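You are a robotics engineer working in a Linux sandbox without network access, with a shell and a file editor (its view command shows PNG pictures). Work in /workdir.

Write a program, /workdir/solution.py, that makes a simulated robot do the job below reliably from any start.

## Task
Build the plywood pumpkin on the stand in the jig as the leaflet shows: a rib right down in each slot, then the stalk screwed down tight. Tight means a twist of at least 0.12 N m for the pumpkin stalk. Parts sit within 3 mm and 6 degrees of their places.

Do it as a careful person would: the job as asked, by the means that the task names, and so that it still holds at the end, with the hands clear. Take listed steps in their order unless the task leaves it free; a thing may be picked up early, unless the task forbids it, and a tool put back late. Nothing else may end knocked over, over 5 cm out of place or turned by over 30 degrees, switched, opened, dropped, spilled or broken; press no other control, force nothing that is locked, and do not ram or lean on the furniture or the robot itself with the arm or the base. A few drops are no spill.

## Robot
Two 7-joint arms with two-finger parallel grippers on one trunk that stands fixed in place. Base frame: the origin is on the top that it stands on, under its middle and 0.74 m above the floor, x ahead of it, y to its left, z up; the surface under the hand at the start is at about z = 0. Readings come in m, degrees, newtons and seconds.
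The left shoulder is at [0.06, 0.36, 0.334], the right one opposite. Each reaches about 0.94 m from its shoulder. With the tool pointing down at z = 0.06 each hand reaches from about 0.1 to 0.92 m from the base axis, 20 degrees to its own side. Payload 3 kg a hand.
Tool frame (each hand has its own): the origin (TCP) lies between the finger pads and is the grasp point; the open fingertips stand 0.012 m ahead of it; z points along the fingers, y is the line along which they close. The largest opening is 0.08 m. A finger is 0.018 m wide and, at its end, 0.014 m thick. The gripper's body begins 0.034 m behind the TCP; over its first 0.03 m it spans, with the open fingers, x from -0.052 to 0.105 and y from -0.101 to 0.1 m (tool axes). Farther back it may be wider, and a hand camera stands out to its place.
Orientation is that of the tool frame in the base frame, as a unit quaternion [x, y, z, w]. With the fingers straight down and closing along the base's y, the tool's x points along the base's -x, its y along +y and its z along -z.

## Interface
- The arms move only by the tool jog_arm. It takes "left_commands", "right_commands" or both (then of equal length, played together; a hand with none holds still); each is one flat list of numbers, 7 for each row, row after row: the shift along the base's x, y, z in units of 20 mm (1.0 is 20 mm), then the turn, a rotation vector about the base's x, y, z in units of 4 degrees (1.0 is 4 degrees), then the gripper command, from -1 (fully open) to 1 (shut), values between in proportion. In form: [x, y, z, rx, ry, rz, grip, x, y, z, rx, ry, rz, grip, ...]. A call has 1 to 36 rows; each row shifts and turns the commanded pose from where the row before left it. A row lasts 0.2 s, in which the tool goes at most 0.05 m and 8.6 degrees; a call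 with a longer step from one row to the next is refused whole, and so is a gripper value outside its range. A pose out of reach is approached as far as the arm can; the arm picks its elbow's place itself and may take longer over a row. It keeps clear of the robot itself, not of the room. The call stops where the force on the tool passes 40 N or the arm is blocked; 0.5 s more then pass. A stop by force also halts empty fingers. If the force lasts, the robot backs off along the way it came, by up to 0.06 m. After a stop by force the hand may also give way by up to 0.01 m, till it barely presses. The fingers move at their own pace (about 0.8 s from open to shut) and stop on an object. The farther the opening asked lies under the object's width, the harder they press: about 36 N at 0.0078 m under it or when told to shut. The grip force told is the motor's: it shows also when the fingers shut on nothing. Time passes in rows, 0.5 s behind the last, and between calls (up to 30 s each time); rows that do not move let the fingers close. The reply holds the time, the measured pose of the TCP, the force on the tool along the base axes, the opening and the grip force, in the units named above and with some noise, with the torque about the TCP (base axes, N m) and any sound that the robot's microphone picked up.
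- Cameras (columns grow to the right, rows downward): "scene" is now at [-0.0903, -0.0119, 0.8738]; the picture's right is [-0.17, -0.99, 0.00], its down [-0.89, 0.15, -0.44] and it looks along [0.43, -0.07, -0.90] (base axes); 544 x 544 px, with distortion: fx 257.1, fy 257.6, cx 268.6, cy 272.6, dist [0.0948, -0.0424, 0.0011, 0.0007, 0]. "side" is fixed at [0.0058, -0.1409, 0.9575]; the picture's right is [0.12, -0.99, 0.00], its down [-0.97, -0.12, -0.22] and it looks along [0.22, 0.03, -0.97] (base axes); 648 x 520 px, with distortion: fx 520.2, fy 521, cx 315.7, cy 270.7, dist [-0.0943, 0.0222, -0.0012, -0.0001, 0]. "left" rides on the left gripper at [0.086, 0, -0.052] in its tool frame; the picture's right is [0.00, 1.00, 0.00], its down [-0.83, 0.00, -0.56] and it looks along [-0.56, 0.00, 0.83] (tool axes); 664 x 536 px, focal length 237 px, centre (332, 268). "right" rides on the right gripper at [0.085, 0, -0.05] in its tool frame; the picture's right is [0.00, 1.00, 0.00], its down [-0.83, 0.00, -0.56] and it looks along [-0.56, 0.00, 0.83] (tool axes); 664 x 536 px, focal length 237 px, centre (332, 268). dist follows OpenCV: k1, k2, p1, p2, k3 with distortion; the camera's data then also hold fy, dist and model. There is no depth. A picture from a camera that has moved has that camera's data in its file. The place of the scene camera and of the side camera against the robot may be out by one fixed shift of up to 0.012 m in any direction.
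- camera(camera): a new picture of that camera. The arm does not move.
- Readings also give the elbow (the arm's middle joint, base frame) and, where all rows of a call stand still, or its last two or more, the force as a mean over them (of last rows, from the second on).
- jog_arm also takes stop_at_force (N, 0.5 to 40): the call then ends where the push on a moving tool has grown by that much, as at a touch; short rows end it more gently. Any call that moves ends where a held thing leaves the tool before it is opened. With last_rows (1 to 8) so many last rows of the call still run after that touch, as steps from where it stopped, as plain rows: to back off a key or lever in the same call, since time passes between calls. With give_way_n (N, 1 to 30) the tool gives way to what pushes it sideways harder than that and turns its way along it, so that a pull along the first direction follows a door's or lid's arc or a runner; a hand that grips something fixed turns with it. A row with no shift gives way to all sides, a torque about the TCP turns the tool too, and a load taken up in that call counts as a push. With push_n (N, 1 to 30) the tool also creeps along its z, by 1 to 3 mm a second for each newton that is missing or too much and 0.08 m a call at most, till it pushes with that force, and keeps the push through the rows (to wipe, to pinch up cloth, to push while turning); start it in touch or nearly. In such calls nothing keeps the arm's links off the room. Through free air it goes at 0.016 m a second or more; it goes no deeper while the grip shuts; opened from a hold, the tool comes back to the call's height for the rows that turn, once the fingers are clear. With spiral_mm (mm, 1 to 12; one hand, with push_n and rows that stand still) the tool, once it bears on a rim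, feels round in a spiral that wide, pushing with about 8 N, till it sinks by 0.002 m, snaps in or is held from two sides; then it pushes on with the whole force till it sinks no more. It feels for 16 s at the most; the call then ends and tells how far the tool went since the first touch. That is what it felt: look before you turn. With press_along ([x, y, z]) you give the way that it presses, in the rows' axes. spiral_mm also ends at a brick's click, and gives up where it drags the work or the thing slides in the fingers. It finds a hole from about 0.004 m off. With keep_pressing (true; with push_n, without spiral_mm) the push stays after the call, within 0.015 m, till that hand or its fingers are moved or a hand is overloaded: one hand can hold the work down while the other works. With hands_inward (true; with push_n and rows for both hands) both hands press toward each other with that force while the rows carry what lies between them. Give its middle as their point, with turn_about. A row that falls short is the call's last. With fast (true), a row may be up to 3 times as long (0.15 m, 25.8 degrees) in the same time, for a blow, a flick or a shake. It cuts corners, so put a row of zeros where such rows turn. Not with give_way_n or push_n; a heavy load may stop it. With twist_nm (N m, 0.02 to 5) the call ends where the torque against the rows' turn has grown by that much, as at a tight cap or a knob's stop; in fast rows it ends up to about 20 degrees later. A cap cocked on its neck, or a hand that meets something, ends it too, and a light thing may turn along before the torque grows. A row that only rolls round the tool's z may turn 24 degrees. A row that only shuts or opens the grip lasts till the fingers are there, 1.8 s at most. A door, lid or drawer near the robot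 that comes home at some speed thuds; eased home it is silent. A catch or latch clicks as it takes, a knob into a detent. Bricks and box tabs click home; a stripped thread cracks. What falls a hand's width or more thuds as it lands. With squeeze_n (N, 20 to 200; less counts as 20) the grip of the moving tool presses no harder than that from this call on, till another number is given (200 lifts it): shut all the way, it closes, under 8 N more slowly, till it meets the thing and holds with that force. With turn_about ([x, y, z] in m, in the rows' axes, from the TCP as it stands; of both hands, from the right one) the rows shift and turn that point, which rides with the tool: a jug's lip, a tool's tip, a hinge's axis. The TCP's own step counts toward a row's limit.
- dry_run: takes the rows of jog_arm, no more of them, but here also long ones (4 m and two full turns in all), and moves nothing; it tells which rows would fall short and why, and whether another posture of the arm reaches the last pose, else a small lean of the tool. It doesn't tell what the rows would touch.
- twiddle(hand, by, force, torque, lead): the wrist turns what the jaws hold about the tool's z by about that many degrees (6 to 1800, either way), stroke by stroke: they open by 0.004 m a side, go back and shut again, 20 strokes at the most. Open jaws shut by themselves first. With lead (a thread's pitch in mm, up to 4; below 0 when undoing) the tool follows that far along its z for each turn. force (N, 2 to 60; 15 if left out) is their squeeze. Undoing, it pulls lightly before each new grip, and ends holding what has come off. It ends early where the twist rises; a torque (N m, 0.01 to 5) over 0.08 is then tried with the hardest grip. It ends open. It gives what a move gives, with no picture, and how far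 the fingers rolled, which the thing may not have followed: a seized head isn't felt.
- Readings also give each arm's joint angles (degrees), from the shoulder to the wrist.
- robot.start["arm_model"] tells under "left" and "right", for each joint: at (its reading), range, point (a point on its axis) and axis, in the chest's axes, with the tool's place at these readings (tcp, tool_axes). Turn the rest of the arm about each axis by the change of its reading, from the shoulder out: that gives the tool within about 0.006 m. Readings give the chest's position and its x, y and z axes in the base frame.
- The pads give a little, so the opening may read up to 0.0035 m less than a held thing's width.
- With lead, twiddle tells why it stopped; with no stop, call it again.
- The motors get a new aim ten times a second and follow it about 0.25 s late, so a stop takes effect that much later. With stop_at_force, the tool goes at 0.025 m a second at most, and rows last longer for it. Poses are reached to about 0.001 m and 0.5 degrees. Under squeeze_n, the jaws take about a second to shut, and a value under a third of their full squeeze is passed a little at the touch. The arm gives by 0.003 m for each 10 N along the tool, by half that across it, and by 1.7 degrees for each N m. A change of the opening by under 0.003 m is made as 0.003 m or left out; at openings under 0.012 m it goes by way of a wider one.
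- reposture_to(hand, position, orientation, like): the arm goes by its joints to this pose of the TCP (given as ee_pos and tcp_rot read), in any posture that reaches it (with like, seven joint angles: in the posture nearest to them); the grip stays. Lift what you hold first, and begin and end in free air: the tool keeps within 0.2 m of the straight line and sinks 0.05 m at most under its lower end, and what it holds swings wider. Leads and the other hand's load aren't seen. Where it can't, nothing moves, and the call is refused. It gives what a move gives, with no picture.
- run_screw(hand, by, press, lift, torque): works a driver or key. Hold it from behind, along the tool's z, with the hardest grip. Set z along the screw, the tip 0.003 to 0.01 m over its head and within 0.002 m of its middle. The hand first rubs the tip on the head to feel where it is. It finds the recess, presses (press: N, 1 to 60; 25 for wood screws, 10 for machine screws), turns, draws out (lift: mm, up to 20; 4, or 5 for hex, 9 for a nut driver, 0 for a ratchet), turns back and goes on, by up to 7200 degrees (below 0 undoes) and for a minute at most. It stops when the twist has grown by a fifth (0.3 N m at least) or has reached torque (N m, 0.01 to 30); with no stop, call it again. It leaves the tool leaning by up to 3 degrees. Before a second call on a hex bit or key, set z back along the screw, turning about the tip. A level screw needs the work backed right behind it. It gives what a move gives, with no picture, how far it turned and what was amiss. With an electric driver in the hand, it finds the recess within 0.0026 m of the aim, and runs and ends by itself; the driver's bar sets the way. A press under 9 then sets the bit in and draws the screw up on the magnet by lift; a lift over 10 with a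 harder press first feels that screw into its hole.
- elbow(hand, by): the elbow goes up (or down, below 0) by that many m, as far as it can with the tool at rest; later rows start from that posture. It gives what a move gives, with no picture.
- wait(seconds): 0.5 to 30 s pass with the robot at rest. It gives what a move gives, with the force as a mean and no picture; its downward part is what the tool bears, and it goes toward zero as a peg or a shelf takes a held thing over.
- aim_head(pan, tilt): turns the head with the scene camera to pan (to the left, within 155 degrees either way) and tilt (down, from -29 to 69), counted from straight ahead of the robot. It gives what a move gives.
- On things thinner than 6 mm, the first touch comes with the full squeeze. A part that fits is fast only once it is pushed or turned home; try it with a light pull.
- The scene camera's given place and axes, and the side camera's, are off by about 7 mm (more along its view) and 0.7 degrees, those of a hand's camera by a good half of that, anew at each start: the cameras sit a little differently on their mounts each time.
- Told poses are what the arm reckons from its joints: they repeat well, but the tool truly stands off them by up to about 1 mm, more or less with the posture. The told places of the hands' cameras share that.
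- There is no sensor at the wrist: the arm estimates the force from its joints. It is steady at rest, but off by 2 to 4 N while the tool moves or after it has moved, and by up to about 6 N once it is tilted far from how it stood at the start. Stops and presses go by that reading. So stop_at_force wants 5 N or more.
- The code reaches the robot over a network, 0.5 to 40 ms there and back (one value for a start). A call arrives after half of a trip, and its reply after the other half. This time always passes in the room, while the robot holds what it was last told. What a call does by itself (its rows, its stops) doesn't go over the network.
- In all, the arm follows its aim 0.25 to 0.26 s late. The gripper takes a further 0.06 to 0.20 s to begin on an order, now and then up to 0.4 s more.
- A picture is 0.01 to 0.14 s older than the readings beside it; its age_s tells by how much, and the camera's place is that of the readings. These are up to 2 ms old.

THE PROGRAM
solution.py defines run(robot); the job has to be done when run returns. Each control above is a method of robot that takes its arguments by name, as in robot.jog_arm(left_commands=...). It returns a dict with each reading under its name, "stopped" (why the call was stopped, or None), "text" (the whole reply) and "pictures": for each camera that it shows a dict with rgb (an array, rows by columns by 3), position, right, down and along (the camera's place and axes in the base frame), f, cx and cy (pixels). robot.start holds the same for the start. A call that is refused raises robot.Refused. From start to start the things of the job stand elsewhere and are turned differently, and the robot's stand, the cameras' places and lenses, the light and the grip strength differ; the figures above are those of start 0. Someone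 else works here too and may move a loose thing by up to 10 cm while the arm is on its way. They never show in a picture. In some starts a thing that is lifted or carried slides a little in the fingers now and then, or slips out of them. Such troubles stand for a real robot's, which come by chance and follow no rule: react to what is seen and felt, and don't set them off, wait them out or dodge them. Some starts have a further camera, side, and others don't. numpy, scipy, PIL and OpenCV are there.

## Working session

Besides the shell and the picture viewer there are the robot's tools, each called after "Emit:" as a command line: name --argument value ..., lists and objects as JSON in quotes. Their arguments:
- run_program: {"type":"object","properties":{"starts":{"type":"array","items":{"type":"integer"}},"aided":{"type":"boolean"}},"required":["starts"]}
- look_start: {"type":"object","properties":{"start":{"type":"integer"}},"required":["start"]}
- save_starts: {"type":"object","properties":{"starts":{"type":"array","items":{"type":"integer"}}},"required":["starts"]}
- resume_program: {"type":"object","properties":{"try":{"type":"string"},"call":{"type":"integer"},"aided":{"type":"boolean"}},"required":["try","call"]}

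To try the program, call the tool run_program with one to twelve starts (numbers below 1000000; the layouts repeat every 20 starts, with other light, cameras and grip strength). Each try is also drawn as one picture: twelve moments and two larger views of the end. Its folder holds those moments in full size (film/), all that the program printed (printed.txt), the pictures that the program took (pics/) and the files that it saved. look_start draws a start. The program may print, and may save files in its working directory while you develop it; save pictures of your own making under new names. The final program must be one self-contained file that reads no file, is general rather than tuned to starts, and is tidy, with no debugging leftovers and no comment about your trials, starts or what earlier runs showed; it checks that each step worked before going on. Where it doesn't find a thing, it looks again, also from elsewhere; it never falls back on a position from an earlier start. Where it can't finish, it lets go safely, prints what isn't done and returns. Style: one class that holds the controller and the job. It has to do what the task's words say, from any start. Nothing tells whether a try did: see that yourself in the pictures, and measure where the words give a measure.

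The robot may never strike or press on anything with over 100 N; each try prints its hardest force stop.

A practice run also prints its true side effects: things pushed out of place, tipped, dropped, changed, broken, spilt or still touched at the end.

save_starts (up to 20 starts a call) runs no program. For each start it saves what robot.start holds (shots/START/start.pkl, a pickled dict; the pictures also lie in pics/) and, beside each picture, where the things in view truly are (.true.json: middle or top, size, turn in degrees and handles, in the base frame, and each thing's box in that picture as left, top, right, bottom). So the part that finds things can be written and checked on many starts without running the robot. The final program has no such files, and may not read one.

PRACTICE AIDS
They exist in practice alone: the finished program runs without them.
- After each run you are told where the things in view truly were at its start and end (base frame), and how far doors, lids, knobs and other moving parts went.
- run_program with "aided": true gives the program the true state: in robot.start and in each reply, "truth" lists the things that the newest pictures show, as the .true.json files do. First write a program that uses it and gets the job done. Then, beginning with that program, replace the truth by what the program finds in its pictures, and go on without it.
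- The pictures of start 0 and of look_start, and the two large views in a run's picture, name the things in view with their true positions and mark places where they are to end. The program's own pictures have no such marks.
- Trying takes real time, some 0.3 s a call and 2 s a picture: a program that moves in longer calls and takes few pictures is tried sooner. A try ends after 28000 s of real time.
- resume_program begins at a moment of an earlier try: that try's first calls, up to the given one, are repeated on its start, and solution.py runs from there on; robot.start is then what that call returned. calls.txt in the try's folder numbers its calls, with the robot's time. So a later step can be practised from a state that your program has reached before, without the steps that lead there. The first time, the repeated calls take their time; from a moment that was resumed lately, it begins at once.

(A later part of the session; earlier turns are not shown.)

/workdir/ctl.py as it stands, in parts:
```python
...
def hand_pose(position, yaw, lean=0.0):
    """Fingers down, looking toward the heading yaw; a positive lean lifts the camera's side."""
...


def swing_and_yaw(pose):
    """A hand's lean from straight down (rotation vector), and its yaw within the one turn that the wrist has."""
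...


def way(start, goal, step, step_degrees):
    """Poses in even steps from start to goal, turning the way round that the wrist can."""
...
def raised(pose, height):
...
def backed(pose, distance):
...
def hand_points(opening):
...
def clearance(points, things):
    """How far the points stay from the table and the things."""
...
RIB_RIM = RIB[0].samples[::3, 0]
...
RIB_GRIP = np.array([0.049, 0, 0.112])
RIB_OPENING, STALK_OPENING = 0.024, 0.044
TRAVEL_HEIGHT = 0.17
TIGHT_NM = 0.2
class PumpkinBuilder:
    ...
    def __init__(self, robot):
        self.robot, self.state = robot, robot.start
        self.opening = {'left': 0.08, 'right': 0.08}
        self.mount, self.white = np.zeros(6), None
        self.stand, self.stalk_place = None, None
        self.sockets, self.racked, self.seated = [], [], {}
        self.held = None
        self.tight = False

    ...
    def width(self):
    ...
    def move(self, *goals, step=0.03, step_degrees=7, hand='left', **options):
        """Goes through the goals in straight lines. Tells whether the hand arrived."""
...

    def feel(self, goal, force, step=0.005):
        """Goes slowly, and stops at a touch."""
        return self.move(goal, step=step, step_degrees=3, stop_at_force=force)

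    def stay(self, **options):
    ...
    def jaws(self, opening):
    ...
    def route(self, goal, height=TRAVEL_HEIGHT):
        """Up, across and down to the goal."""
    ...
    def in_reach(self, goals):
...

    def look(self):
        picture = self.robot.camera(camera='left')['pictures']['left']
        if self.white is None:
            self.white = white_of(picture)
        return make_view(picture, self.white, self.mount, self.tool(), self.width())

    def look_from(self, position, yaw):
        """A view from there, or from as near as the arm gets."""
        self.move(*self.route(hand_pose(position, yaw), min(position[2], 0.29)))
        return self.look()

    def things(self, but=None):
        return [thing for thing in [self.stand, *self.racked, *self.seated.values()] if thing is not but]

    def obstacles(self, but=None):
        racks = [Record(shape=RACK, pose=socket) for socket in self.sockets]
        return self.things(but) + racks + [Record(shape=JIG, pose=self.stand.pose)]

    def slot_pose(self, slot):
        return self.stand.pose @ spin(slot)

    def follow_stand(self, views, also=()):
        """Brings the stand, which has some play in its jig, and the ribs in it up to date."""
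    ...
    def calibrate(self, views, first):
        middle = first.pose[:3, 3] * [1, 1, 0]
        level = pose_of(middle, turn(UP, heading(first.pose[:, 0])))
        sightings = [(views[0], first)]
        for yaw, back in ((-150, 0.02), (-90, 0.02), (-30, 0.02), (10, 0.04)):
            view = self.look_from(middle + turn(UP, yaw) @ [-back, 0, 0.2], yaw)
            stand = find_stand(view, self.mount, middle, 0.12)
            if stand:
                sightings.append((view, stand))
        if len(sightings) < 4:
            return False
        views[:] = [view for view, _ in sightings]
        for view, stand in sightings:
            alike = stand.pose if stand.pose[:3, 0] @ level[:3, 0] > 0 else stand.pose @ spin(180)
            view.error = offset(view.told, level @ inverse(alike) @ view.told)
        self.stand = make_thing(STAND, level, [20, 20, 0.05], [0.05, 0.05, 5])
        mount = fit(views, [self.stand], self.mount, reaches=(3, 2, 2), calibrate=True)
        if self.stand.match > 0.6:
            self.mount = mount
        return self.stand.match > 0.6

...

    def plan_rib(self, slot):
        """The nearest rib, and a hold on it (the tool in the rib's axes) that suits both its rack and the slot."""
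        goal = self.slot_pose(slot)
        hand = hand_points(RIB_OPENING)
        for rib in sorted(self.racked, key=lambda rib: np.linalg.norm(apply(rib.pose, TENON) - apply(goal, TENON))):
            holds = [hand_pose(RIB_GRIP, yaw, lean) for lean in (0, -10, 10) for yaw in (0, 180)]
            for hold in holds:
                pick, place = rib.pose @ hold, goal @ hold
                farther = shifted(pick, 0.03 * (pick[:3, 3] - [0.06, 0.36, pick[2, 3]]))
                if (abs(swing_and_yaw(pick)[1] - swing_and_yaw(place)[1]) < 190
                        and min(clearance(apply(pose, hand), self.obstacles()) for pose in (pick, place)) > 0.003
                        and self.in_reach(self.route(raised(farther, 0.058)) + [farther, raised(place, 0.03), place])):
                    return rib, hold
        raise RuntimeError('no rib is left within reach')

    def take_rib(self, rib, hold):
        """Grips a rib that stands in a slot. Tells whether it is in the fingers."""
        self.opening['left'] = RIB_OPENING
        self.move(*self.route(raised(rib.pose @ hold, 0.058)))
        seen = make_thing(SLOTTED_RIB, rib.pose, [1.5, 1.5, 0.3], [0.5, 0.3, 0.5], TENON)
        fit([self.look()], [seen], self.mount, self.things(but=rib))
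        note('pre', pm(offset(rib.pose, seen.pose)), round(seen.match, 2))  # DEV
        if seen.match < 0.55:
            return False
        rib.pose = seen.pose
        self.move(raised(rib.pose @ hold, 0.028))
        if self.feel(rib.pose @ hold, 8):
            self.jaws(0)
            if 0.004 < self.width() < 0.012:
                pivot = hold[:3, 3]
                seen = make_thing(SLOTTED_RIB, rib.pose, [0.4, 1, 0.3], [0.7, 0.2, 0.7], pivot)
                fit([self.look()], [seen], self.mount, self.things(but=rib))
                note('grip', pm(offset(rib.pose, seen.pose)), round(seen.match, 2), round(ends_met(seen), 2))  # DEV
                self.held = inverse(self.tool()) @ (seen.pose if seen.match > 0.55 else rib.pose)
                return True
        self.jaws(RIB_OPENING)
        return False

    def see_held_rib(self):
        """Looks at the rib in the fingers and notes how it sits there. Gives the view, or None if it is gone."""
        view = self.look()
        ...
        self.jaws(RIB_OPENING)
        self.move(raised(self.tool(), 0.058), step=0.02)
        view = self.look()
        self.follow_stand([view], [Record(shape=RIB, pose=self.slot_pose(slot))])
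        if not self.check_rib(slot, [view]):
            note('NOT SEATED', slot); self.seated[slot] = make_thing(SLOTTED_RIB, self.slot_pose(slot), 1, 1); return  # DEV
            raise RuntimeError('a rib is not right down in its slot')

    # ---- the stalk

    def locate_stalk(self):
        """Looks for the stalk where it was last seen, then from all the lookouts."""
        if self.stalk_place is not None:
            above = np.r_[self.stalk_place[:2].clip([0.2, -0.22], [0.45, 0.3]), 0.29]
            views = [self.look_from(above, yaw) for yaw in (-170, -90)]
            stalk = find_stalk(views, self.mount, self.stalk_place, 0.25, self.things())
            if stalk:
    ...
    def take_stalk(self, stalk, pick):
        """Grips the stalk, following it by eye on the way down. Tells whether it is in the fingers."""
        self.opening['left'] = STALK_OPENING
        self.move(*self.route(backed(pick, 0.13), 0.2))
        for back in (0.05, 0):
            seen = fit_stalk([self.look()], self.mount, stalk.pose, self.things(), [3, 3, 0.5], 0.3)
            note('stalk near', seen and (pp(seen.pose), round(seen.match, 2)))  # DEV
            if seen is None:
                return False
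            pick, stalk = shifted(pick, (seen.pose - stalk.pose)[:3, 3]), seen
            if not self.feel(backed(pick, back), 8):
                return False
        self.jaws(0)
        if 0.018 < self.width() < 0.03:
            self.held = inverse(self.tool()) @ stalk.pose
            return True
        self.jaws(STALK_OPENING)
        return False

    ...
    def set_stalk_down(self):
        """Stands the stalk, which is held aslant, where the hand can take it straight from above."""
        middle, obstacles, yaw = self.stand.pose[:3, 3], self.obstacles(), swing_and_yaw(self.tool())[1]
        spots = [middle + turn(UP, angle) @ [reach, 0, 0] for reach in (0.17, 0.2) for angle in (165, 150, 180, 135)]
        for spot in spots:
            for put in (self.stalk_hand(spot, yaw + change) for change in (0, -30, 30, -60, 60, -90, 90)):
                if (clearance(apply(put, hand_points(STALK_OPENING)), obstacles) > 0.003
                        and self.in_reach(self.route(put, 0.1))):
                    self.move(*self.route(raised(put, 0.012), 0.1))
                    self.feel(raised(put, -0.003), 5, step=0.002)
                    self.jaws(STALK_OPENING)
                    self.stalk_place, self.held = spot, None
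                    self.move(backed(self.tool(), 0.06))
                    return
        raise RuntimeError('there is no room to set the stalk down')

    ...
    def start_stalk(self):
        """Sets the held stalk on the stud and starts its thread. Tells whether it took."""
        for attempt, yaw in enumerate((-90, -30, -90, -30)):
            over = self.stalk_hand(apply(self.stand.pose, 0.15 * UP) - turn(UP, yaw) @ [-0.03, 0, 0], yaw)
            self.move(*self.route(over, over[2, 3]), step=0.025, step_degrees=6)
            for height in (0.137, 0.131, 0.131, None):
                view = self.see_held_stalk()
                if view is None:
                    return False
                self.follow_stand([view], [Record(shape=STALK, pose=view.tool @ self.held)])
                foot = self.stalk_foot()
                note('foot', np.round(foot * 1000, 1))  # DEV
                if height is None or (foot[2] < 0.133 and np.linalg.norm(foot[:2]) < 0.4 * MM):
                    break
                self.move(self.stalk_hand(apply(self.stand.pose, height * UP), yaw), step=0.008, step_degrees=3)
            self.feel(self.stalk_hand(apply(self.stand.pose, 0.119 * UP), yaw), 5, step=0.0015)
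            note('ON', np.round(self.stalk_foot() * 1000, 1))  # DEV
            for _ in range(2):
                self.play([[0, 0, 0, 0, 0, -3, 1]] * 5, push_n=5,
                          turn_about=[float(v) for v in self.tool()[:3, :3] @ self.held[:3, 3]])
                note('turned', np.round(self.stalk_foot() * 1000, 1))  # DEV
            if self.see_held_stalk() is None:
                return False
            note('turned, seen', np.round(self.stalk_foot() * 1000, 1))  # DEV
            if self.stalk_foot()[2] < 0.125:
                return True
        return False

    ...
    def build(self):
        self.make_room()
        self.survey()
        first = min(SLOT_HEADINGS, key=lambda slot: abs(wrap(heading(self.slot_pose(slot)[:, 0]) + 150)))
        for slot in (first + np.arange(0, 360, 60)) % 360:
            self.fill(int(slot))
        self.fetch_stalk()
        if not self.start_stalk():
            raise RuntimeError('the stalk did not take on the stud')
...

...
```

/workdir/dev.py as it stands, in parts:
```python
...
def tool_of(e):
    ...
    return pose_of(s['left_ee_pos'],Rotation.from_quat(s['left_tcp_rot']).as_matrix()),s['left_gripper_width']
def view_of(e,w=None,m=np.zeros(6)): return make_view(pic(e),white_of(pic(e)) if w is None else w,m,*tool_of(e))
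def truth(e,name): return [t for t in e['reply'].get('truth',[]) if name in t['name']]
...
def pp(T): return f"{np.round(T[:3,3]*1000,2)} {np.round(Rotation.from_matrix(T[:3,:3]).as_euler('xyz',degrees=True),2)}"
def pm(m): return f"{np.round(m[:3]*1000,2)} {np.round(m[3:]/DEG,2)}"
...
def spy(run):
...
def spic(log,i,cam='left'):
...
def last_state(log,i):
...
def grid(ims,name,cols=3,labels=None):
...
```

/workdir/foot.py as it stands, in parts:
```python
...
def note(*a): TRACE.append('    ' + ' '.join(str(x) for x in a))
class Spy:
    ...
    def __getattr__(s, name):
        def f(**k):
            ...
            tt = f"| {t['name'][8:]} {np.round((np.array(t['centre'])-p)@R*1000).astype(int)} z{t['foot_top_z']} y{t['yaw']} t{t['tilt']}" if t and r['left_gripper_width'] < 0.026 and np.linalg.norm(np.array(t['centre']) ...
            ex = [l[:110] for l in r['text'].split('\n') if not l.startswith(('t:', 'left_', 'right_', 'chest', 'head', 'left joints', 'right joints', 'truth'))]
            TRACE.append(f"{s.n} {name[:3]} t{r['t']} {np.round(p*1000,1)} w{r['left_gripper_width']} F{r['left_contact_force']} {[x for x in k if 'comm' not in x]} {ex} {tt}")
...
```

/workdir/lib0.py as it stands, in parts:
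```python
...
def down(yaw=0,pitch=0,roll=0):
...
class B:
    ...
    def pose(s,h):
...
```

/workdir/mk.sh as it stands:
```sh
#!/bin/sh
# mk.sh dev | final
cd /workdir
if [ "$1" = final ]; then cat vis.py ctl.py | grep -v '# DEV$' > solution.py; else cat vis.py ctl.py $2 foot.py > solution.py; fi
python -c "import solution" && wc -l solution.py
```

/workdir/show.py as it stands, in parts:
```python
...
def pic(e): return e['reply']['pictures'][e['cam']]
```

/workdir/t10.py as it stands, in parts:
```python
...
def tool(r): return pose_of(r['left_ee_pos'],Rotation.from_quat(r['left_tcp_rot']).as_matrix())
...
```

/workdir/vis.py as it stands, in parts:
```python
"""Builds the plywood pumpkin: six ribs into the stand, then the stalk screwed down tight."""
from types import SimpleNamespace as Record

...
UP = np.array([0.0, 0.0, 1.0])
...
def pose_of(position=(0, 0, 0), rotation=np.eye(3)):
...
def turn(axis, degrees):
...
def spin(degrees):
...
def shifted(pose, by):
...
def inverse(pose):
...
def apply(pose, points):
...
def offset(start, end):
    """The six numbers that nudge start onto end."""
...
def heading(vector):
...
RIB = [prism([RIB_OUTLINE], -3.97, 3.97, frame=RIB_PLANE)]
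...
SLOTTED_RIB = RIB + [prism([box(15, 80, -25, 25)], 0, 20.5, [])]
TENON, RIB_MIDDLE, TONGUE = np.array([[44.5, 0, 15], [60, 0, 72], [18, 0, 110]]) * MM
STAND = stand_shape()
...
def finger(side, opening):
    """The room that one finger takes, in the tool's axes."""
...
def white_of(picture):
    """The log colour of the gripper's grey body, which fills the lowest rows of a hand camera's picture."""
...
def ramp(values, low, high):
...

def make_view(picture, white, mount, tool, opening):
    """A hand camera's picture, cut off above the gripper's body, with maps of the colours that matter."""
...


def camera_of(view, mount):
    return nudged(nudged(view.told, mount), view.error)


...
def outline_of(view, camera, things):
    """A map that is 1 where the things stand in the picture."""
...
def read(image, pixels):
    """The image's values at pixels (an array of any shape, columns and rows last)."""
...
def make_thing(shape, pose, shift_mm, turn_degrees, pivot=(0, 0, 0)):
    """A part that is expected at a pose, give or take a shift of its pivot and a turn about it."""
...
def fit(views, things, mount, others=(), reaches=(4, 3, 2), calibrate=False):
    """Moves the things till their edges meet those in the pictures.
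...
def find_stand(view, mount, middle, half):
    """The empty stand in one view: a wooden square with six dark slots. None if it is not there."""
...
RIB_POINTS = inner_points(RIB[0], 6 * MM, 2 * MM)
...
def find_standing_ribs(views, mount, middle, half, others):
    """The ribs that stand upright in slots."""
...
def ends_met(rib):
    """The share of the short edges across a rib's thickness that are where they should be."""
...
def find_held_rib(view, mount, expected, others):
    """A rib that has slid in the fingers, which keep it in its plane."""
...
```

View /workdir/v/a.png

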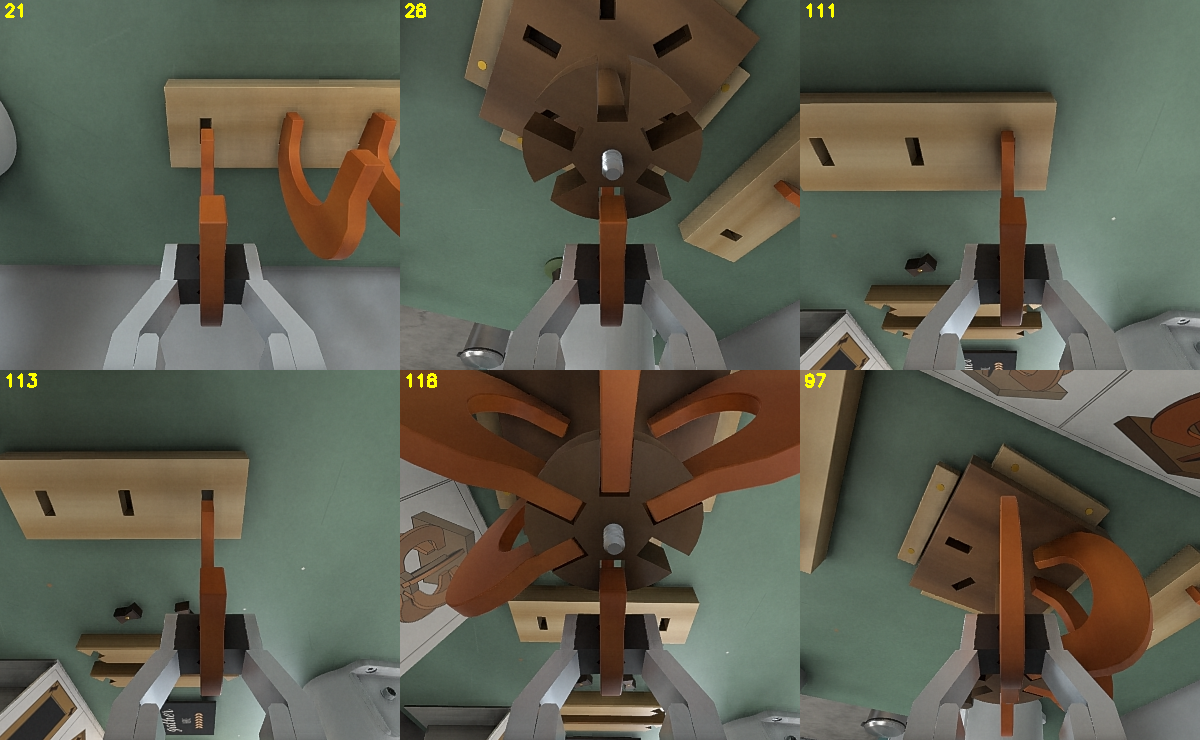

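```bash
cd /workdir
cat > t11.py <<'E'
from dev import *
s,L=spy('008')
def told(i):
    p=L[i][2]['pictures']['left']; return pose_of(p['position'],Rotation.from_matrix(np.stack([p['right'],p['down'],p['along']],1)).as_matrix())
def rd(i):
    r=last_state(L,i); return pose_of(r['left_ee_pos'],Rotation.from_quat(r['left_tcp_rot']).as_matrix())
C=[4,6,8,10,12]
A=np.vstack([np.c_[rd(i)[:3,:3],np.eye(3)[:,:2]] for i in C]); b=np.concatenate([(told(i)-rd(i))[:3,3] for i in C])
x=np.linalg.lstsq(A,b)[0]; d=np.r_[x[3:],0]
M=pose_of(x[:3],Rotation.from_matrix([(inverse(rd(i))@told(i))[:3,:3] for i in C]).mean().as_matrix()); print(pp(M),d*1000)
w=white_of(spic(L,4))
def V(i,m):
    p=spic(L,i); p['position']=np.array(p['position'])-d
    return make_view(p,w,m,shifted(told(i),-d)@inverse(M),last_state(L,i)['left_gripper_width'])
m=np.zeros(6); Vs=[V(i,m) for i in C]
st=find_stand(Vs[0],m,[0.36,-0.13],0.15)
for v in Vs:
    q=find_stand(v,m,st.pose[:3,3],0.12); v.error=offset(v.told,st.pose@inverse(q.pose)@v.told)
st=make_thing(STAND,pose_of(st.pose[:3,3]*[1,1,0],turn(UP,heading(st.pose[:,0]))),[20,20,0.05],[0.05,0.05,5])
m=fit(Vs,[st],m,reaches=(3,2,2),calibrate=True)
ribs=find_standing_ribs(Vs,m,st.pose[:3,3],0.36,[st]); m=fit(Vs,[st]+ribs,m,reaches=(2,2),calibrate=True)
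print(pm(m),pp(st.pose)); 
for r in ribs: print(pp(r.pose))
print([(t['name'],t['centre'],t.get('yaw')) for t in s['truth'] if 'pumpkin' in t['name']])
seated=[]
for slot,pre,g,ids in ((210,15,19,[21,24,26,28]),(270,38,42,[44,47,49,51]),(330,65,69,[71,74,76,78]),(30,86,90,[92,95,97,99]),(90,107,111,[113,116,118])):
    v=V(g,m); rib=min(ribs,key=lambda r:np.linalg.norm(apply(r.pose,TENON)-v.tool[:3,3])); ribs=[r for r in ribs if r is not rib]
    oth=[st]+ribs+seated
    pv=apply(inverse(rib.pose),v.tool[:3,3])
    t=make_thing(SLOTTED_RIB,rib.pose,[1,1,0.5],[0.7,0.3,0.7],TENON); fit([v],[t],m,oth)
    held=inverse(v.tool)@t.pose
    print('grip',g,'tcp in rib',np.round(inverse(held)[:3,3]*1000,1),pm(offset(rib.pose,t.pose)),round(t.match,2),round(ends_met(t),2))
    for i in ids:
        v=V(i,m); e=v.tool@held
        a=make_thing(RIB,e,[0.15,0.5,0.15],[0.5,0.06,0.5],pv); fit([v],[a],m,oth,reaches=(3,2,2))
        b=make_thing(RIB,e,[2,0.5,2],[0.5,2,0.5],pv); fit([v],[b],m,oth,reaches=(3,2,2))
        f=lambda t:(np.round((apply(inverse(e)@t.pose,np.array([TENON,TONGUE]))-[TENON,TONGUE])*1000,1).tolist(),round(t.match,2),round(ends_met(t),2))
        print('   ',i,f(a),f(b))
    seated.append(Record(shape=SLOTTED_RIB,pose=st.pose@spin(slot)))
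print(np.round(RIB_POINTS.mean(0)*1000,1))
E
python t11.py
```

```text
[ 86.59  -0.18 -51.54] [-34.24  -0.03  89.99] [ 0.66847479 -0.79354934  0.        ]
[-3.04 -1.41 -1.85] [-0.23 -0.06 -0.07] [ 364.42 -185.12    0.  ] [-0.02  0.06  0.18]
[ 299.6  -321.22    0.08] [ -0.13   0.02 -89.7 ]
[ 364.52 -321.2    -0.05] [ -0.15  -0.03 -89.66]
[ 429.68 -321.19   -0.26] [ -0.17  -0.01 -89.71]
[298.94 -49.42   0.1 ] [ 0.08  0.15 90.19]
[363.91 -49.06  -0.02] [ 0.06  0.07 90.15]
[428.91 -48.83  -0.11] [ 0.09  0.12 90.1 ]
[('pumpkin rib', [0.3, 0.001, 0.067], 90.0), ('pumpkin rib', [0.365, 0.001, 0.067], 90.0), ('pumpkin rib', [0.43, 0.001, 0.067], 90.0), ('pumpkin rib', [0.3, -0.371, 0.067], -90.0), ('pumpkin rib', [0.365, -0.371, 0.067], -90.0), ('pumpkin rib', [0.43, -0.371, 0.067], -90.0), ('pumpkin stalk', [0.136, -0.257, 0.021], 167.0), ('pumpkin leaflet', [0.585, -0.246, 0.133], -82.0)]
grip 19 tcp in rib [ 50.7   0.1 111.2] [-0.32 -0.34  0.21] [-0.27 -0.03  0.19] 0.94 0.92
    21 ([[-0.0, -0.0, 0.0], [-0.0, 0.0, 0.0]], np.float64(0.94), np.float64(0.92)) ([[-0.3, -0.0, 0.1], [-0.1, -0.0, 0.2]], np.float64(0.96), np.float64(0.92))
    24 ([[0.0, -0.0, 0.0], [-0.0, -0.0, 0.0]], np.float64(0.85), np.float64(0.89)) ([[0.1, -0.0, 0.2], [-0.1, -0.0, 0.1]], np.float64(0.9), np.float64(0.89))
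    26 ([[0.0, 0.0, 0.0], [-0.0, 0.0, 0.0]], np.float64(0.87), np.float64(0.78)) ([[1.4, 0.1, -0.1], [0.2, 0.1, -0.4]], np.float64(0.89), np.float64(0.89))
    28 ([[-0.0, -0.1, 0.0], [-0.0, -0.0, 0.0]], np.float64(0.88), np.float64(0.89)) ([[0.4, -0.1, 0.1], [-0.2, -0.0, -0.0]], np.float64(0.91), np.float64(0.89))
grip 42 tcp in rib [ 50.6   0.1 111.6] [-0.42  0.31  0.49] [-0.01  0.01 -0.26] 0.95 0.92
    44 ([[0.0, 0.1, 0.0], [0.0, 0.0, 0.0]], np.float64(0.89), np.float64(0.47)) ([[-1.1, 0.0, 0.2], [-0.7, -0.0, 0.4]], np.float64(0.95), np.float64(0.94))
    47 ([[0.0, 0.1, 0.0], [0.0, 0.0, 0.0]], np.float64(0.92), np.float64(0.89)) ([[0.1, 0.1, 0.0], [0.0, 0.0, 0.0]], np.float64(0.92), np.float64(0.89))
    49 ([[0.0, -0.0, 0.0], [0.0, -0.0, 0.0]], np.float64(0.85), np.float64(0.67)) ([[-0.0, -0.0, 0.1], [-0.1, -0.0, 0.1]], np.float64(0.85), np.float64(0.67))
    51 ([[0.0, -0.1, 0.0], [0.0, -0.0, 0.0]], np.float64(0.8), np.float64(0.67)) ([[0.1, -0.1, 0.0], [0.0, -0.0, 0.0]], np.float64(0.8), np.float64(0.67))
grip 69 tcp in rib [ 47.8  -0.1 112.5] [-0.34 -0.33 -0.01] [ 0.64 -0.08  0.06] 0.9 0.54
    71 ([[-0.0, -0.0, 0.0], [-0.0, 0.0, 0.0]], np.float64(0.88), np.float64(0.62)) ([[-0.6, 0.3, 0.5], [0.8, 0.2, 0.9]], np.float64(0.91), np.float64(0.92))
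    74 ([[0.0, 0.5, 0.0], [0.0, 0.3, 0.0]], np.float64(0.74), np.float64(0.54)) ([[0.5, 0.4, 1.0], [1.2, 0.4, 1.1]], np.float64(0.89), np.float64(0.92))
    76 ([[0.1, 0.6, -0.0], [0.1, 0.4, -0.0]], np.float64(0.82), np.float64(0.46)) ([[0.3, 0.5, 0.9], [0.9, 0.5, 1.1]], np.float64(0.94), np.float64(0.92))
    78 ([[0.1, 0.6, 0.0], [0.1, 0.4, 0.0]], np.float64(0.81), np.float64(0.54)) ([[1.1, 0.4, 0.8], [0.5, 0.5, 0.6]], np.float64(0.89), np.float64(0.85))
grip 90 tcp in rib [ 47.5  -0.1 112.3] [-0.05 -0.36 -0.09] [ 0.53 -0.05  0.03] 0.9 0.69
    92 ([[0.0, 0.1, -0.0], [0.0, 0.0, -0.0]], np.float64(0.87), np.float64(0.62)) ([[0.3, 0.0, -0.2], [-0.5, -0.0, -0.5]], np.float64(0.88), np.float64(0.62))
    95 ([[0.1, 0.8, 0.0], [0.1, 0.4, 0.0]], np.float64(0.87), np.float64(0.62)) ([[-0.2, 0.7, 0.6], [1.2, 0.4, 1.0]], np.float64(0.95), np.float64(0.92))
    97 ([[0.1, 0.8, 0.0], [0.1, 0.4, 0.0]], np.float64(0.87), np.float64(0.62)) ([[-0.1, 0.8, 0.6], [1.3, 0.5, 1.0]], np.float64(0.92), np.float64(0.92))
    99 ([[0.1, 0.7, 0.0], [0.1, 0.5, 0.0]], np.float64(0.87), np.float64(0.69)) ([[-0.2, 0.8, 0.6], [1.1, 0.5, 0.9]], np.float64(0.93), np.float64(0.92))
grip 111 tcp in rib [ 48.9   0.1 112.2] [ 0.22 -0.95  0.19] [ 0.14 -0.05 -0.21] 0.93 0.77
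    113 ([[-0.0, -0.2, 0.0], [-0.0, -0.0, 0.0]], np.float64(0.95), np.float64(0.92)) ([[-0.6, -0.2, 0.4], [-0.4, -0.0, 0.4]], np.float64(0.95), np.float64(0.92))
    116 ([[-0.0, -0.2, -0.0], [-0.0, -0.0, -0.0]], np.float64(0.9), np.float64(0.89)) ([[0.2, -0.2, 0.3], [-0.2, -0.0, 0.2]], np.float64(0.9), np.float64(0.89))
    118 ([[-0.0, 0.0, -0.0], [-0.0, 0.0, -0.0]], np.float64(0.82), np.float64(0.89)) ([[0.3, 0.0, 0.3], [-0.2, 0.0, 0.1]], np.float64(0.88), np.float64(0.89))
[57.8  0.  70.9]
```

```bash
cd /workdir; python - <<'E'
import re
s=open('vis.py').read()
old=s[s.index('def make_view('):s.index('def camera_of(')]
new='''def place_of(picture):
    axes = np.stack([picture['right'], picture['down'], picture['along']], 1)
    return pose_of(picture['position'], Rotation.from_matrix(axes).as_matrix())


def make_view(picture, white, mount, told, tool, opening):
    """A hand camera's picture, cut off above the gripper's body, with maps of the colours that matter."""
    rgb = cv2.GaussianBlur(np.asarray(picture['rgb'][:445], np.float32), (0, 0), 0.6)
    red, green, blue = np.moveaxis(np.log(cv2.GaussianBlur(rgb, (0, 0), 0.6) + 8) - white, 2, 0)
    orange = ramp(red - green, 0.38, 0.52)
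    view = Record(rgb=rgb, told=told, error=np.zeros(6), f=picture['f'],
                  centre=np.array([picture['cx'], picture['cy']], float), tool=tool,
                  hand=Record(shape=[finger(1, opening), finger(-1, opening)], pose=tool),
                  light=green.astype(np.float32), orange=orange, wood=ramp(red - green, 0.0, 0.08) * (1 - orange),
                  olive=ramp(green - blue, 0.2, 0.3) * ramp(green - red, -0.03, 0.03))
    view.clear = 1 - outline_of(view, camera_of(view, mount), [view.hand])
    view.clear[[0, -1]] = view.clear[:, [0, -1]] = 0
    return view


'''
s=s.replace(old,new); open('vis.py','w').write(s)
d=open('dev.py').read()
d=d.replace("def view_of(e,w=None,m=np.zeros(6)): return make_view(pic(e),white_of(pic(e)) if w is None else w,m,*tool_of(e))","def view_of(e,w=None,m=np.zeros(6)): return make_view(pic(e),white_of(pic(e)) if w is None else w,m,place_of(pic(e)),*tool_of(e))")
open('dev.py','w').write(d)

s=open('ctl.py').read()
def rep(a,b,new):
    global s
    i=s.index(a); j=s.index(b,i); s=s[:i]+new+s[j:]
s=s.replace("""        self.mount, self.white = np.zeros(6), None
""","""        self.mount, self.white = np.zeros(6), None
        self.eye, self.skew, self.sightings = None, np.zeros(3), []
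""")
rep("    def look(self):","    def look_from(",'''    def look(self):
        """A view of the left hand's camera. The hand's pose in it comes from the picture's own, finer data."""
        picture = self.robot.camera(camera='left')['pictures']['left']
        if self.white is None:
            self.white, self.eye = white_of(picture), inverse(self.tool()) @ place_of(picture)
        self.sightings.append((self.tool(), place_of(picture)))
        told = shifted(place_of(picture), -self.skew)
        return make_view(picture, self.white, self.mount, told, told @ inverse(self.eye), self.width())

    def learn_eye(self, views):
        """Splits the camera's told place into its place on the hand and a fixed shift of the told place."""
        slopes = np.vstack([np.c_[tool[:3, :3], np.eye(3)[:, :2]] for tool, _ in self.sightings])
        gaps = np.concatenate([(told - tool)[:3, 3] for tool, told in self.sightings])
        solution = np.linalg.lstsq(slopes, gaps, rcond=None)[0]
        axes = Rotation.from_matrix([tool[:3, :3].T @ told[:3, :3] for tool, told in self.sightings]).mean()
        skew = np.r_[solution[3:], 0]
        for view in views:
            view.told = shifted(view.told, self.skew - skew)
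        self.eye, self.skew = pose_of(solution[:3], axes.as_matrix()), skew

''')
s=s.replace("""        views[:] = [view for view, _ in sightings]
        for view, stand in sightings:""","""        views[:] = [view for view, _ in sightings]
        self.learn_eye(views)
        for view, stand in sightings:""")
s=s.replace("sightings = [(views[0], first)]","found = [(views[0], first)]").replace("sightings.append((view, stand))","found.append((view, stand))").replace("if len(sightings) < 4","if len(found) < 4").replace("for view, _ in sightings]","for view, _ in found]").replace("for view, stand in sightings:","for view, stand in found:")
rep("    def plan_rib(self, slot):","    # ---- the stalk",'''    def plan_rib(self, slot):
        """The nearest rib, and a hold on it (the tool in the rib's axes) that suits both its rack and the slot.

        The camera sees a rib best from the side of its tongue; a lean helps where the arm is stretched.
        """
        goal, hand, obstacles = self.slot_pose(slot), hand_points(RIB_OPENING), self.obstacles()
        ribs = sorted(self.racked, key=lambda rib: np.linalg.norm(apply(rib.pose, TENON) - apply(goal, TENON)))
        for yaw, rib, (lean, margin) in product((0, 180), ribs, ((0, 0.02), (-8, 0.02), (-14, 0.005), (10, 0.005))):
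            hold = hand_pose(RIB_GRIP, yaw, lean)
            pick, place = rib.pose @ hold, goal @ hold
            farther = shifted(pick, margin * (pick[:3, 3] - SHOULDER) * [1, 1, 0] / 0.8)
            if (abs(swing_and_yaw(pick)[1] - swing_and_yaw(place)[1]) < 190
                    and min(clearance(apply(pose, hand), obstacles) for pose in (pick, place)) > 0.002
                    and self.in_reach(self.route(raised(farther, 0.05)) + [farther, raised(place, 0.03), place])):
                note('plan', slot, yaw, lean)  # DEV
                return rib, hold
        raise RuntimeError('no rib is left within reach')

    def take_rib(self, rib, hold):
        """Grips a rib that stands in a slot. Tells whether it is in the fingers."""
        self.opening['left'] = RIB_OPENING
        self.move(*self.route(raised(rib.pose @ hold, 0.05)))
        seen = make_thing(SLOTTED_RIB, rib.pose, [1.5, 1.5, 0.3], [0.5, 0.3, 0.5], TENON)
        fit([self.look()], [seen], self.mount, self.things(but=rib))
        note('pre', pm(offset(rib.pose, seen.pose)), round(seen.match, 2))  # DEV
        if seen.match < 0.55:
            return False
        rib.pose = seen.pose
        if self.feel(raised(rib.pose @ hold, 0.028), rib.pose @ hold, force=9):
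            self.jaws(0)
            if 0.004 < self.width() < 0.012:
                view = self.look()
                seen = make_thing(SLOTTED_RIB, rib.pose, [1, 1, 0.5], [0.7, 0.3, 0.7], TENON)
                fit([view], [seen], self.mount, self.things(but=rib))
                note('grip', pm(offset(rib.pose, seen.pose)), round(seen.match, 2), round(ends_met(seen), 2))  # DEV
                self.held = inverse(view.tool) @ (seen.pose if seen.match > 0.55 else rib.pose)
                return True
        self.jaws(RIB_OPENING)
        return False

    def rib_stayed(self, view):
        """Whether the rib sits in the fingers as it did; small shifts are taken into account."""
        expected, pivot = view.tool @ self.held, inverse(self.held)[:3, 3]
        firm = make_thing(RIB, expected, [0.15, 0.5, 0.15], [0.5, 0.06, 0.5], pivot)
        loose = make_thing(RIB, expected, [1.5, 0.5, 1.5], [0.5, 1, 0.5], pivot)
        fit([view], [firm], self.mount, self.things(), reaches=(3, 2, 2))
        fit([view], [loose], self.mount, self.things(), reaches=(5, 3, 2, 2))
        note('held', [(np.round((apply(inverse(expected) @ r.pose, np.array([TENON, TONGUE])) - [TENON, TONGUE]) * 1000, 1).tolist(), round(r.match, 2), round(ends_met(r), 2)) for r in (firm, loose)])  # DEV
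        for rib in (firm, loose):
            if rib.match > 0.7 and ends_met(rib) > 0.55:
                self.held = inverse(view.tool) @ rib.pose
                return True
        return False

    def find_rib_in_hand(self):
        """Looks anew at how the rib sits in the fingers. Tells whether it is still there."""
        view = self.look()
        if self.width() < 0.004:
            return False
        if not self.rib_stayed(view):
            expected = view.tool @ self.held
            rib = find_held_rib(view, self.mount, expected, self.things())
            self.held = inverse(view.tool) @ rib.pose
            note('SLID tcp', np.round(inverse(self.held)[:3, 3] * 1000, 1), pm(offset(expected, rib.pose)), round(rib.match, 2), round(ends_met(rib), 2))  # DEV
        return True

    def carry_rib(self, goal):
        """Takes the held rib to over the goal: low if there is a free way, else over everything."""
        end = raised(goal, 0.025) @ inverse(self.held)
        for goals in ([end], [shifted(end, 0.09 * goal[:3, 0]), end]):
            poses = [pose for a, b in zip([self.tool()] + goals, goals) for pose in way(a, b, 0.008, 4)]
            rims = np.vstack([apply(pose @ self.held, RIB_RIM) for pose in poses[2:-2] or poses])
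            if clearance(rims, self.obstacles()) > 0.004 and self.in_reach(goals):
                break
        else:
            goals = self.route(end, 0.26)
        note('carry', len(goals))  # DEV
        self.move(*goals, step=0.025, step_degrees=6)

    def rib_gap(self, goal):
        return apply(inverse(goal) @ self.tool() @ self.held, TENON)[2] - TENON[2]

    def insert_rib(self, slot):
        """Lines the held rib up over the slot and pushes it down. Tells whether it went right down."""
        for attempt in range(5):
            self.carry_rib(self.slot_pose(slot))
            view = self.look()
            if self.width() < 0.004:
                return False
            if not self.rib_stayed(view):
                self.move(shifted(self.tool(), 0.02 * UP + 0.06 * self.slot_pose(slot)[:3, 0]), step=0.015)
                if not self.find_rib_in_hand():
                    return False
                continue
            self.follow_stand([view], [Record(shape=RIB, pose=view.tool @ self.held)])
            goal = self.slot_pose(slot)
            self.feel(*(raised(goal, height) @ inverse(self.held) for height in (0.017, -0.004)), force=6, step=0.002)
            note('gap', round(self.rib_gap(goal) * 1000, 1), np.round((apply(inverse(goal) @ self.tool() @ self.held, np.array([TENON, TONGUE])) - [TENON, TONGUE])[:, :2] * 1000, 1).tolist())  # DEV
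            if self.rib_gap(goal) > 0.002 and self.width() > 0.004:
                self.stay(push_n=10, spiral_mm=3 + attempt, press_along=[0, 0, -1])
                note('SPIRAL gap', round(self.rib_gap(goal) * 1000, 1))  # DEV
            if self.rib_gap(goal) < 0.003:
                return self.width() > 0.004
            self.move(raised(self.tool(), 0.025 - self.rib_gap(goal)), step=0.008)
        return False

    def check_rib(self, slot, views):
        """Whether the views show a rib right down in the slot."""
        self.seated.pop(slot, None)
        rib = make_thing(SLOTTED_RIB, self.slot_pose(slot), [0.5, 0.7, 4], [0.6, 0.4, 0.6], TENON)
        fit(views, [rib], self.mount, self.things())
        error = apply(inverse(self.slot_pose(slot)) @ rib.pose, RIB_MIDDLE) - RIB_MIDDLE
        note('check', slot, np.round(error * 1000, 1), round(rib.match, 2), round(rib.seen))  # DEV
        if rib.match > 0.6 and np.linalg.norm(error) < 0.0025:
            self.seated[slot] = rib
        return slot in self.seated

    def fill(self, slot):
        for _ in range(3):
            rib, hold = self.plan_rib(slot)
            if self.take_rib(rib, hold):
                break
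        else:
            raise RuntimeError('a rib could not be gripped')
        self.racked = [other for other in self.racked if other is not rib]
        self.move(raised(self.tool(), 0.025), step=0.01)
        if not (self.find_rib_in_hand() and self.insert_rib(slot)):
            note('LOST', slot); self.jaws(0.08); c = self.tool()[:3, 3] * [1, 1, 0]; [self.look_from(c.clip([0.2, -0.25, 0], [0.42, 1, 1]) + [0, 0, 0.3], y) for y in (-170, -90, -10)]; return  # DEV
            raise RuntimeError('a rib was lost')
        self.held = None
        self.jaws(RIB_OPENING)
        self.move(raised(self.tool(), 0.058), step=0.02)
        view = self.look()
        self.follow_stand([view], [Record(shape=RIB, pose=self.slot_pose(slot))])
        if not self.check_rib(slot, [view]):
            note('NOT SEATED', slot); self.seated[slot] = make_thing(SLOTTED_RIB, self.slot_pose(slot), 1, 1); return  # DEV
            raise RuntimeError('a rib is not right down in its slot')

''')
s=s.replace('''    def feel(self, goal, force, step=0.005):
        """Goes slowly, and stops at a touch."""
        return self.move(goal, step=step''','''    def feel(self, *goals, force, step=0.005):
        """Goes slowly, and stops at a touch."""
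        return self.move(*goals, step=step''')
s=s.replace("self.feel(backed(pick, back), 8)","self.feel(backed(pick, back), force=8)").replace("self.feel(raised(put, -0.003), 5, step","self.feel(raised(put, -0.003), force=5, step").replace("0.119 * UP), yaw), 5, step","0.119 * UP), yaw), force=5, step")
s=s.replace("[:, 0]) + 150)))\n        for slot in (first + np.arange(0, 360, 60)) % 360:","[:, 0]) - 30)))\n        for slot in (first - np.arange(0, 360, 60)) % 360:")
s=s.replace("TRAVEL_HEIGHT = 0.17","SHOULDER = np.array([0.06, 0.36, 0.334])\nTRAVEL_HEIGHT = 0.17")
open('ctl.py','w').write(s)
v=open('vis.py').read().replace("from types import","from itertools import product\nfrom types import"); open('vis.py','w').write(v)
f=open('foot.py').read().replace("l[:110] for l in r['text']","l.replace('(left hand)','').replace('stopped in ','')[:60] for l in r['text']")
open('foot.py','w').write(f)
E
./mk.sh dev
```

```text
1206 solution.py
```

Emit:
run_program --starts '[19,1]' --aided true

```text
start 19: the program ran to its end; ended at 408 s after 321 calls; force stops 0; side effects: none; picture: runs/009_start19/film.png
truly, at the start (base frame, m): pumpkin rib middle [0.3, 0.001, 0.067], turned 90.0 degrees; pumpkin rib middle [0.365, 0.001, 0.067], turned 90.0 degrees; pumpkin rib middle [0.43, 0.001, 0.067], turned 90.0 degrees; pumpkin rib middle [0.3, -0.371, 0.067], turned -90.0 degrees; pumpkin rib middle [0.365, -0.371, 0.067], turned -90.0 degrees; pumpkin rib middle [0.43, -0.371, 0.067], turned -90.0 degrees; pumpkin stalk middle [0.136, -0.257, 0.021], turned 167.0 degrees; pumpkin leaflet middle [0.585, -0.246, 0.133], turned -82.0 degrees; bow-tie wedge middle [0.395, 0.15, 0.007], turned -20.0 degrees; slotted oak stand middle [0.365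, -0.185, 0.064], turned -90.0 degrees; bow-tie wedge middle [0.325, 0.15, 0.007], turned -120.0 degrees; grooved frame rail middle [0.36, 0.22, 0.011], turned 0.0 degrees; grooved frame rail middle [0.36, 0.29, 0.011], turned 0.0 degrees
truly, at the end (base frame, m): pumpkin rib middle [0.321, -0.209, 0.067], turned -150.0 degrees; pumpkin rib middle [0.322, -0.159, 0.067], turned 149.0 degrees; pumpkin rib middle [0.365, -0.134, 0.067], turned 89.0 degrees; pumpkin rib middle [0.364, -0.235, 0.067], turned -91.0 degrees; pumpkin rib middle [0.408, -0.21, 0.067], turned -31.0 degrees; pumpkin rib middle [0.408, -0.16, 0.067], turned 30.0 degrees; pumpkin stalk middle [0.365, -0.185, 0.139], turned 6.0 degrees; slotted oak stand middle [0.365, -0.185, 0.064], turned -91.0 degrees; pumpkin leaflet middle [0.585, -0.246, 0.133], turned -82.0 degrees; bow-tie wedge middle [0.395, 0.15, 0.007], turned -20.0 degrees; bow-tie wedge middle [0.325, 0.15, 0.007], turned -120.0 degrees
Done: six ribs are down in their slots and the stalk is tight.
['SPIRAL gap', 'SPIRAL gap', 'SPIRAL gap', 'SPIRAL gap', 'SPIRAL gap']

start 1: the program ran to its end; ended at 367 s after 142 calls; force stops 0; side effects: none; picture: runs/009_start1/film.png
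truly, at the start (base frame, m): pumpkin rib middle [0.3, 0.051, 0.067], turned 90.0 degrees; pumpkin rib middle [0.365, 0.051, 0.067], turned 90.0 degrees; pumpkin rib middle [0.43, 0.051, 0.067], turned 90.0 degrees; pumpkin rib middle [0.3, -0.321, 0.067], turned -90.0 degrees; pumpkin rib middle [0.365, -0.321, 0.067], turned -90.0 degrees; pumpkin rib middle [0.43, -0.321, 0.067], turned -90.0 degrees; pumpkin stalk middle [0.187, -0.118, 0.021], turned -105.0 degrees; pumpkin leaflet middle [0.615, -0.135, 0.133], turned -90.0 degrees; bow-tie wedge middle [0.395, 0.2, 0.007], turned -20.0 degrees; slotted oak stand middle [0.365, -0.135, 0.064], turned -90.0 degrees; bow-tie wedge middle [0.325, 0.2, 0.007], turned -120.0 degrees; grooved frame rail middle [0.36, 0.27, 0.011], turned 0.0 degrees; grooved frame rail middle [0.36, 0.34, 0.011], turned 0.0 degrees
truly, at the end (base frame, m): pumpkin rib middle [0.322, -0.161, 0.067], turned -149.0 degrees; pumpkin rib middle [0.363, 0.131, 0.038], turned 84.0 degrees; pumpkin rib middle [0.364, -0.084, 0.067], turned 92.0 degrees; pumpkin rib middle [0.366, -0.185, 0.067], turned -89.0 degrees; pumpkin rib middle [0.409, -0.16, 0.067], turned -29.0 degrees; pumpkin rib middle [0.408, -0.109, 0.067], turned 31.0 degrees; pumpkin stalk middle [0.365, -0.135, 0.139], turned -33.0 degrees; slotted oak stand middle [0.365, -0.135, 0.064], turned -89.0 degrees; pumpkin leaflet middle [0.615, -0.135, 0.133], turned -90.0 degrees; bow-tie wedge middle [0.395, 0.2, 0.007], turned -20.0 degrees; bow-tie wedge middle [0.325, 0.2, 0.007], turned -120.0 degrees
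Not done: 1 slots are without a rib; the stalk is tight.
['SPIRAL gap', 'LOST 150', 'SPIRAL gap']
```

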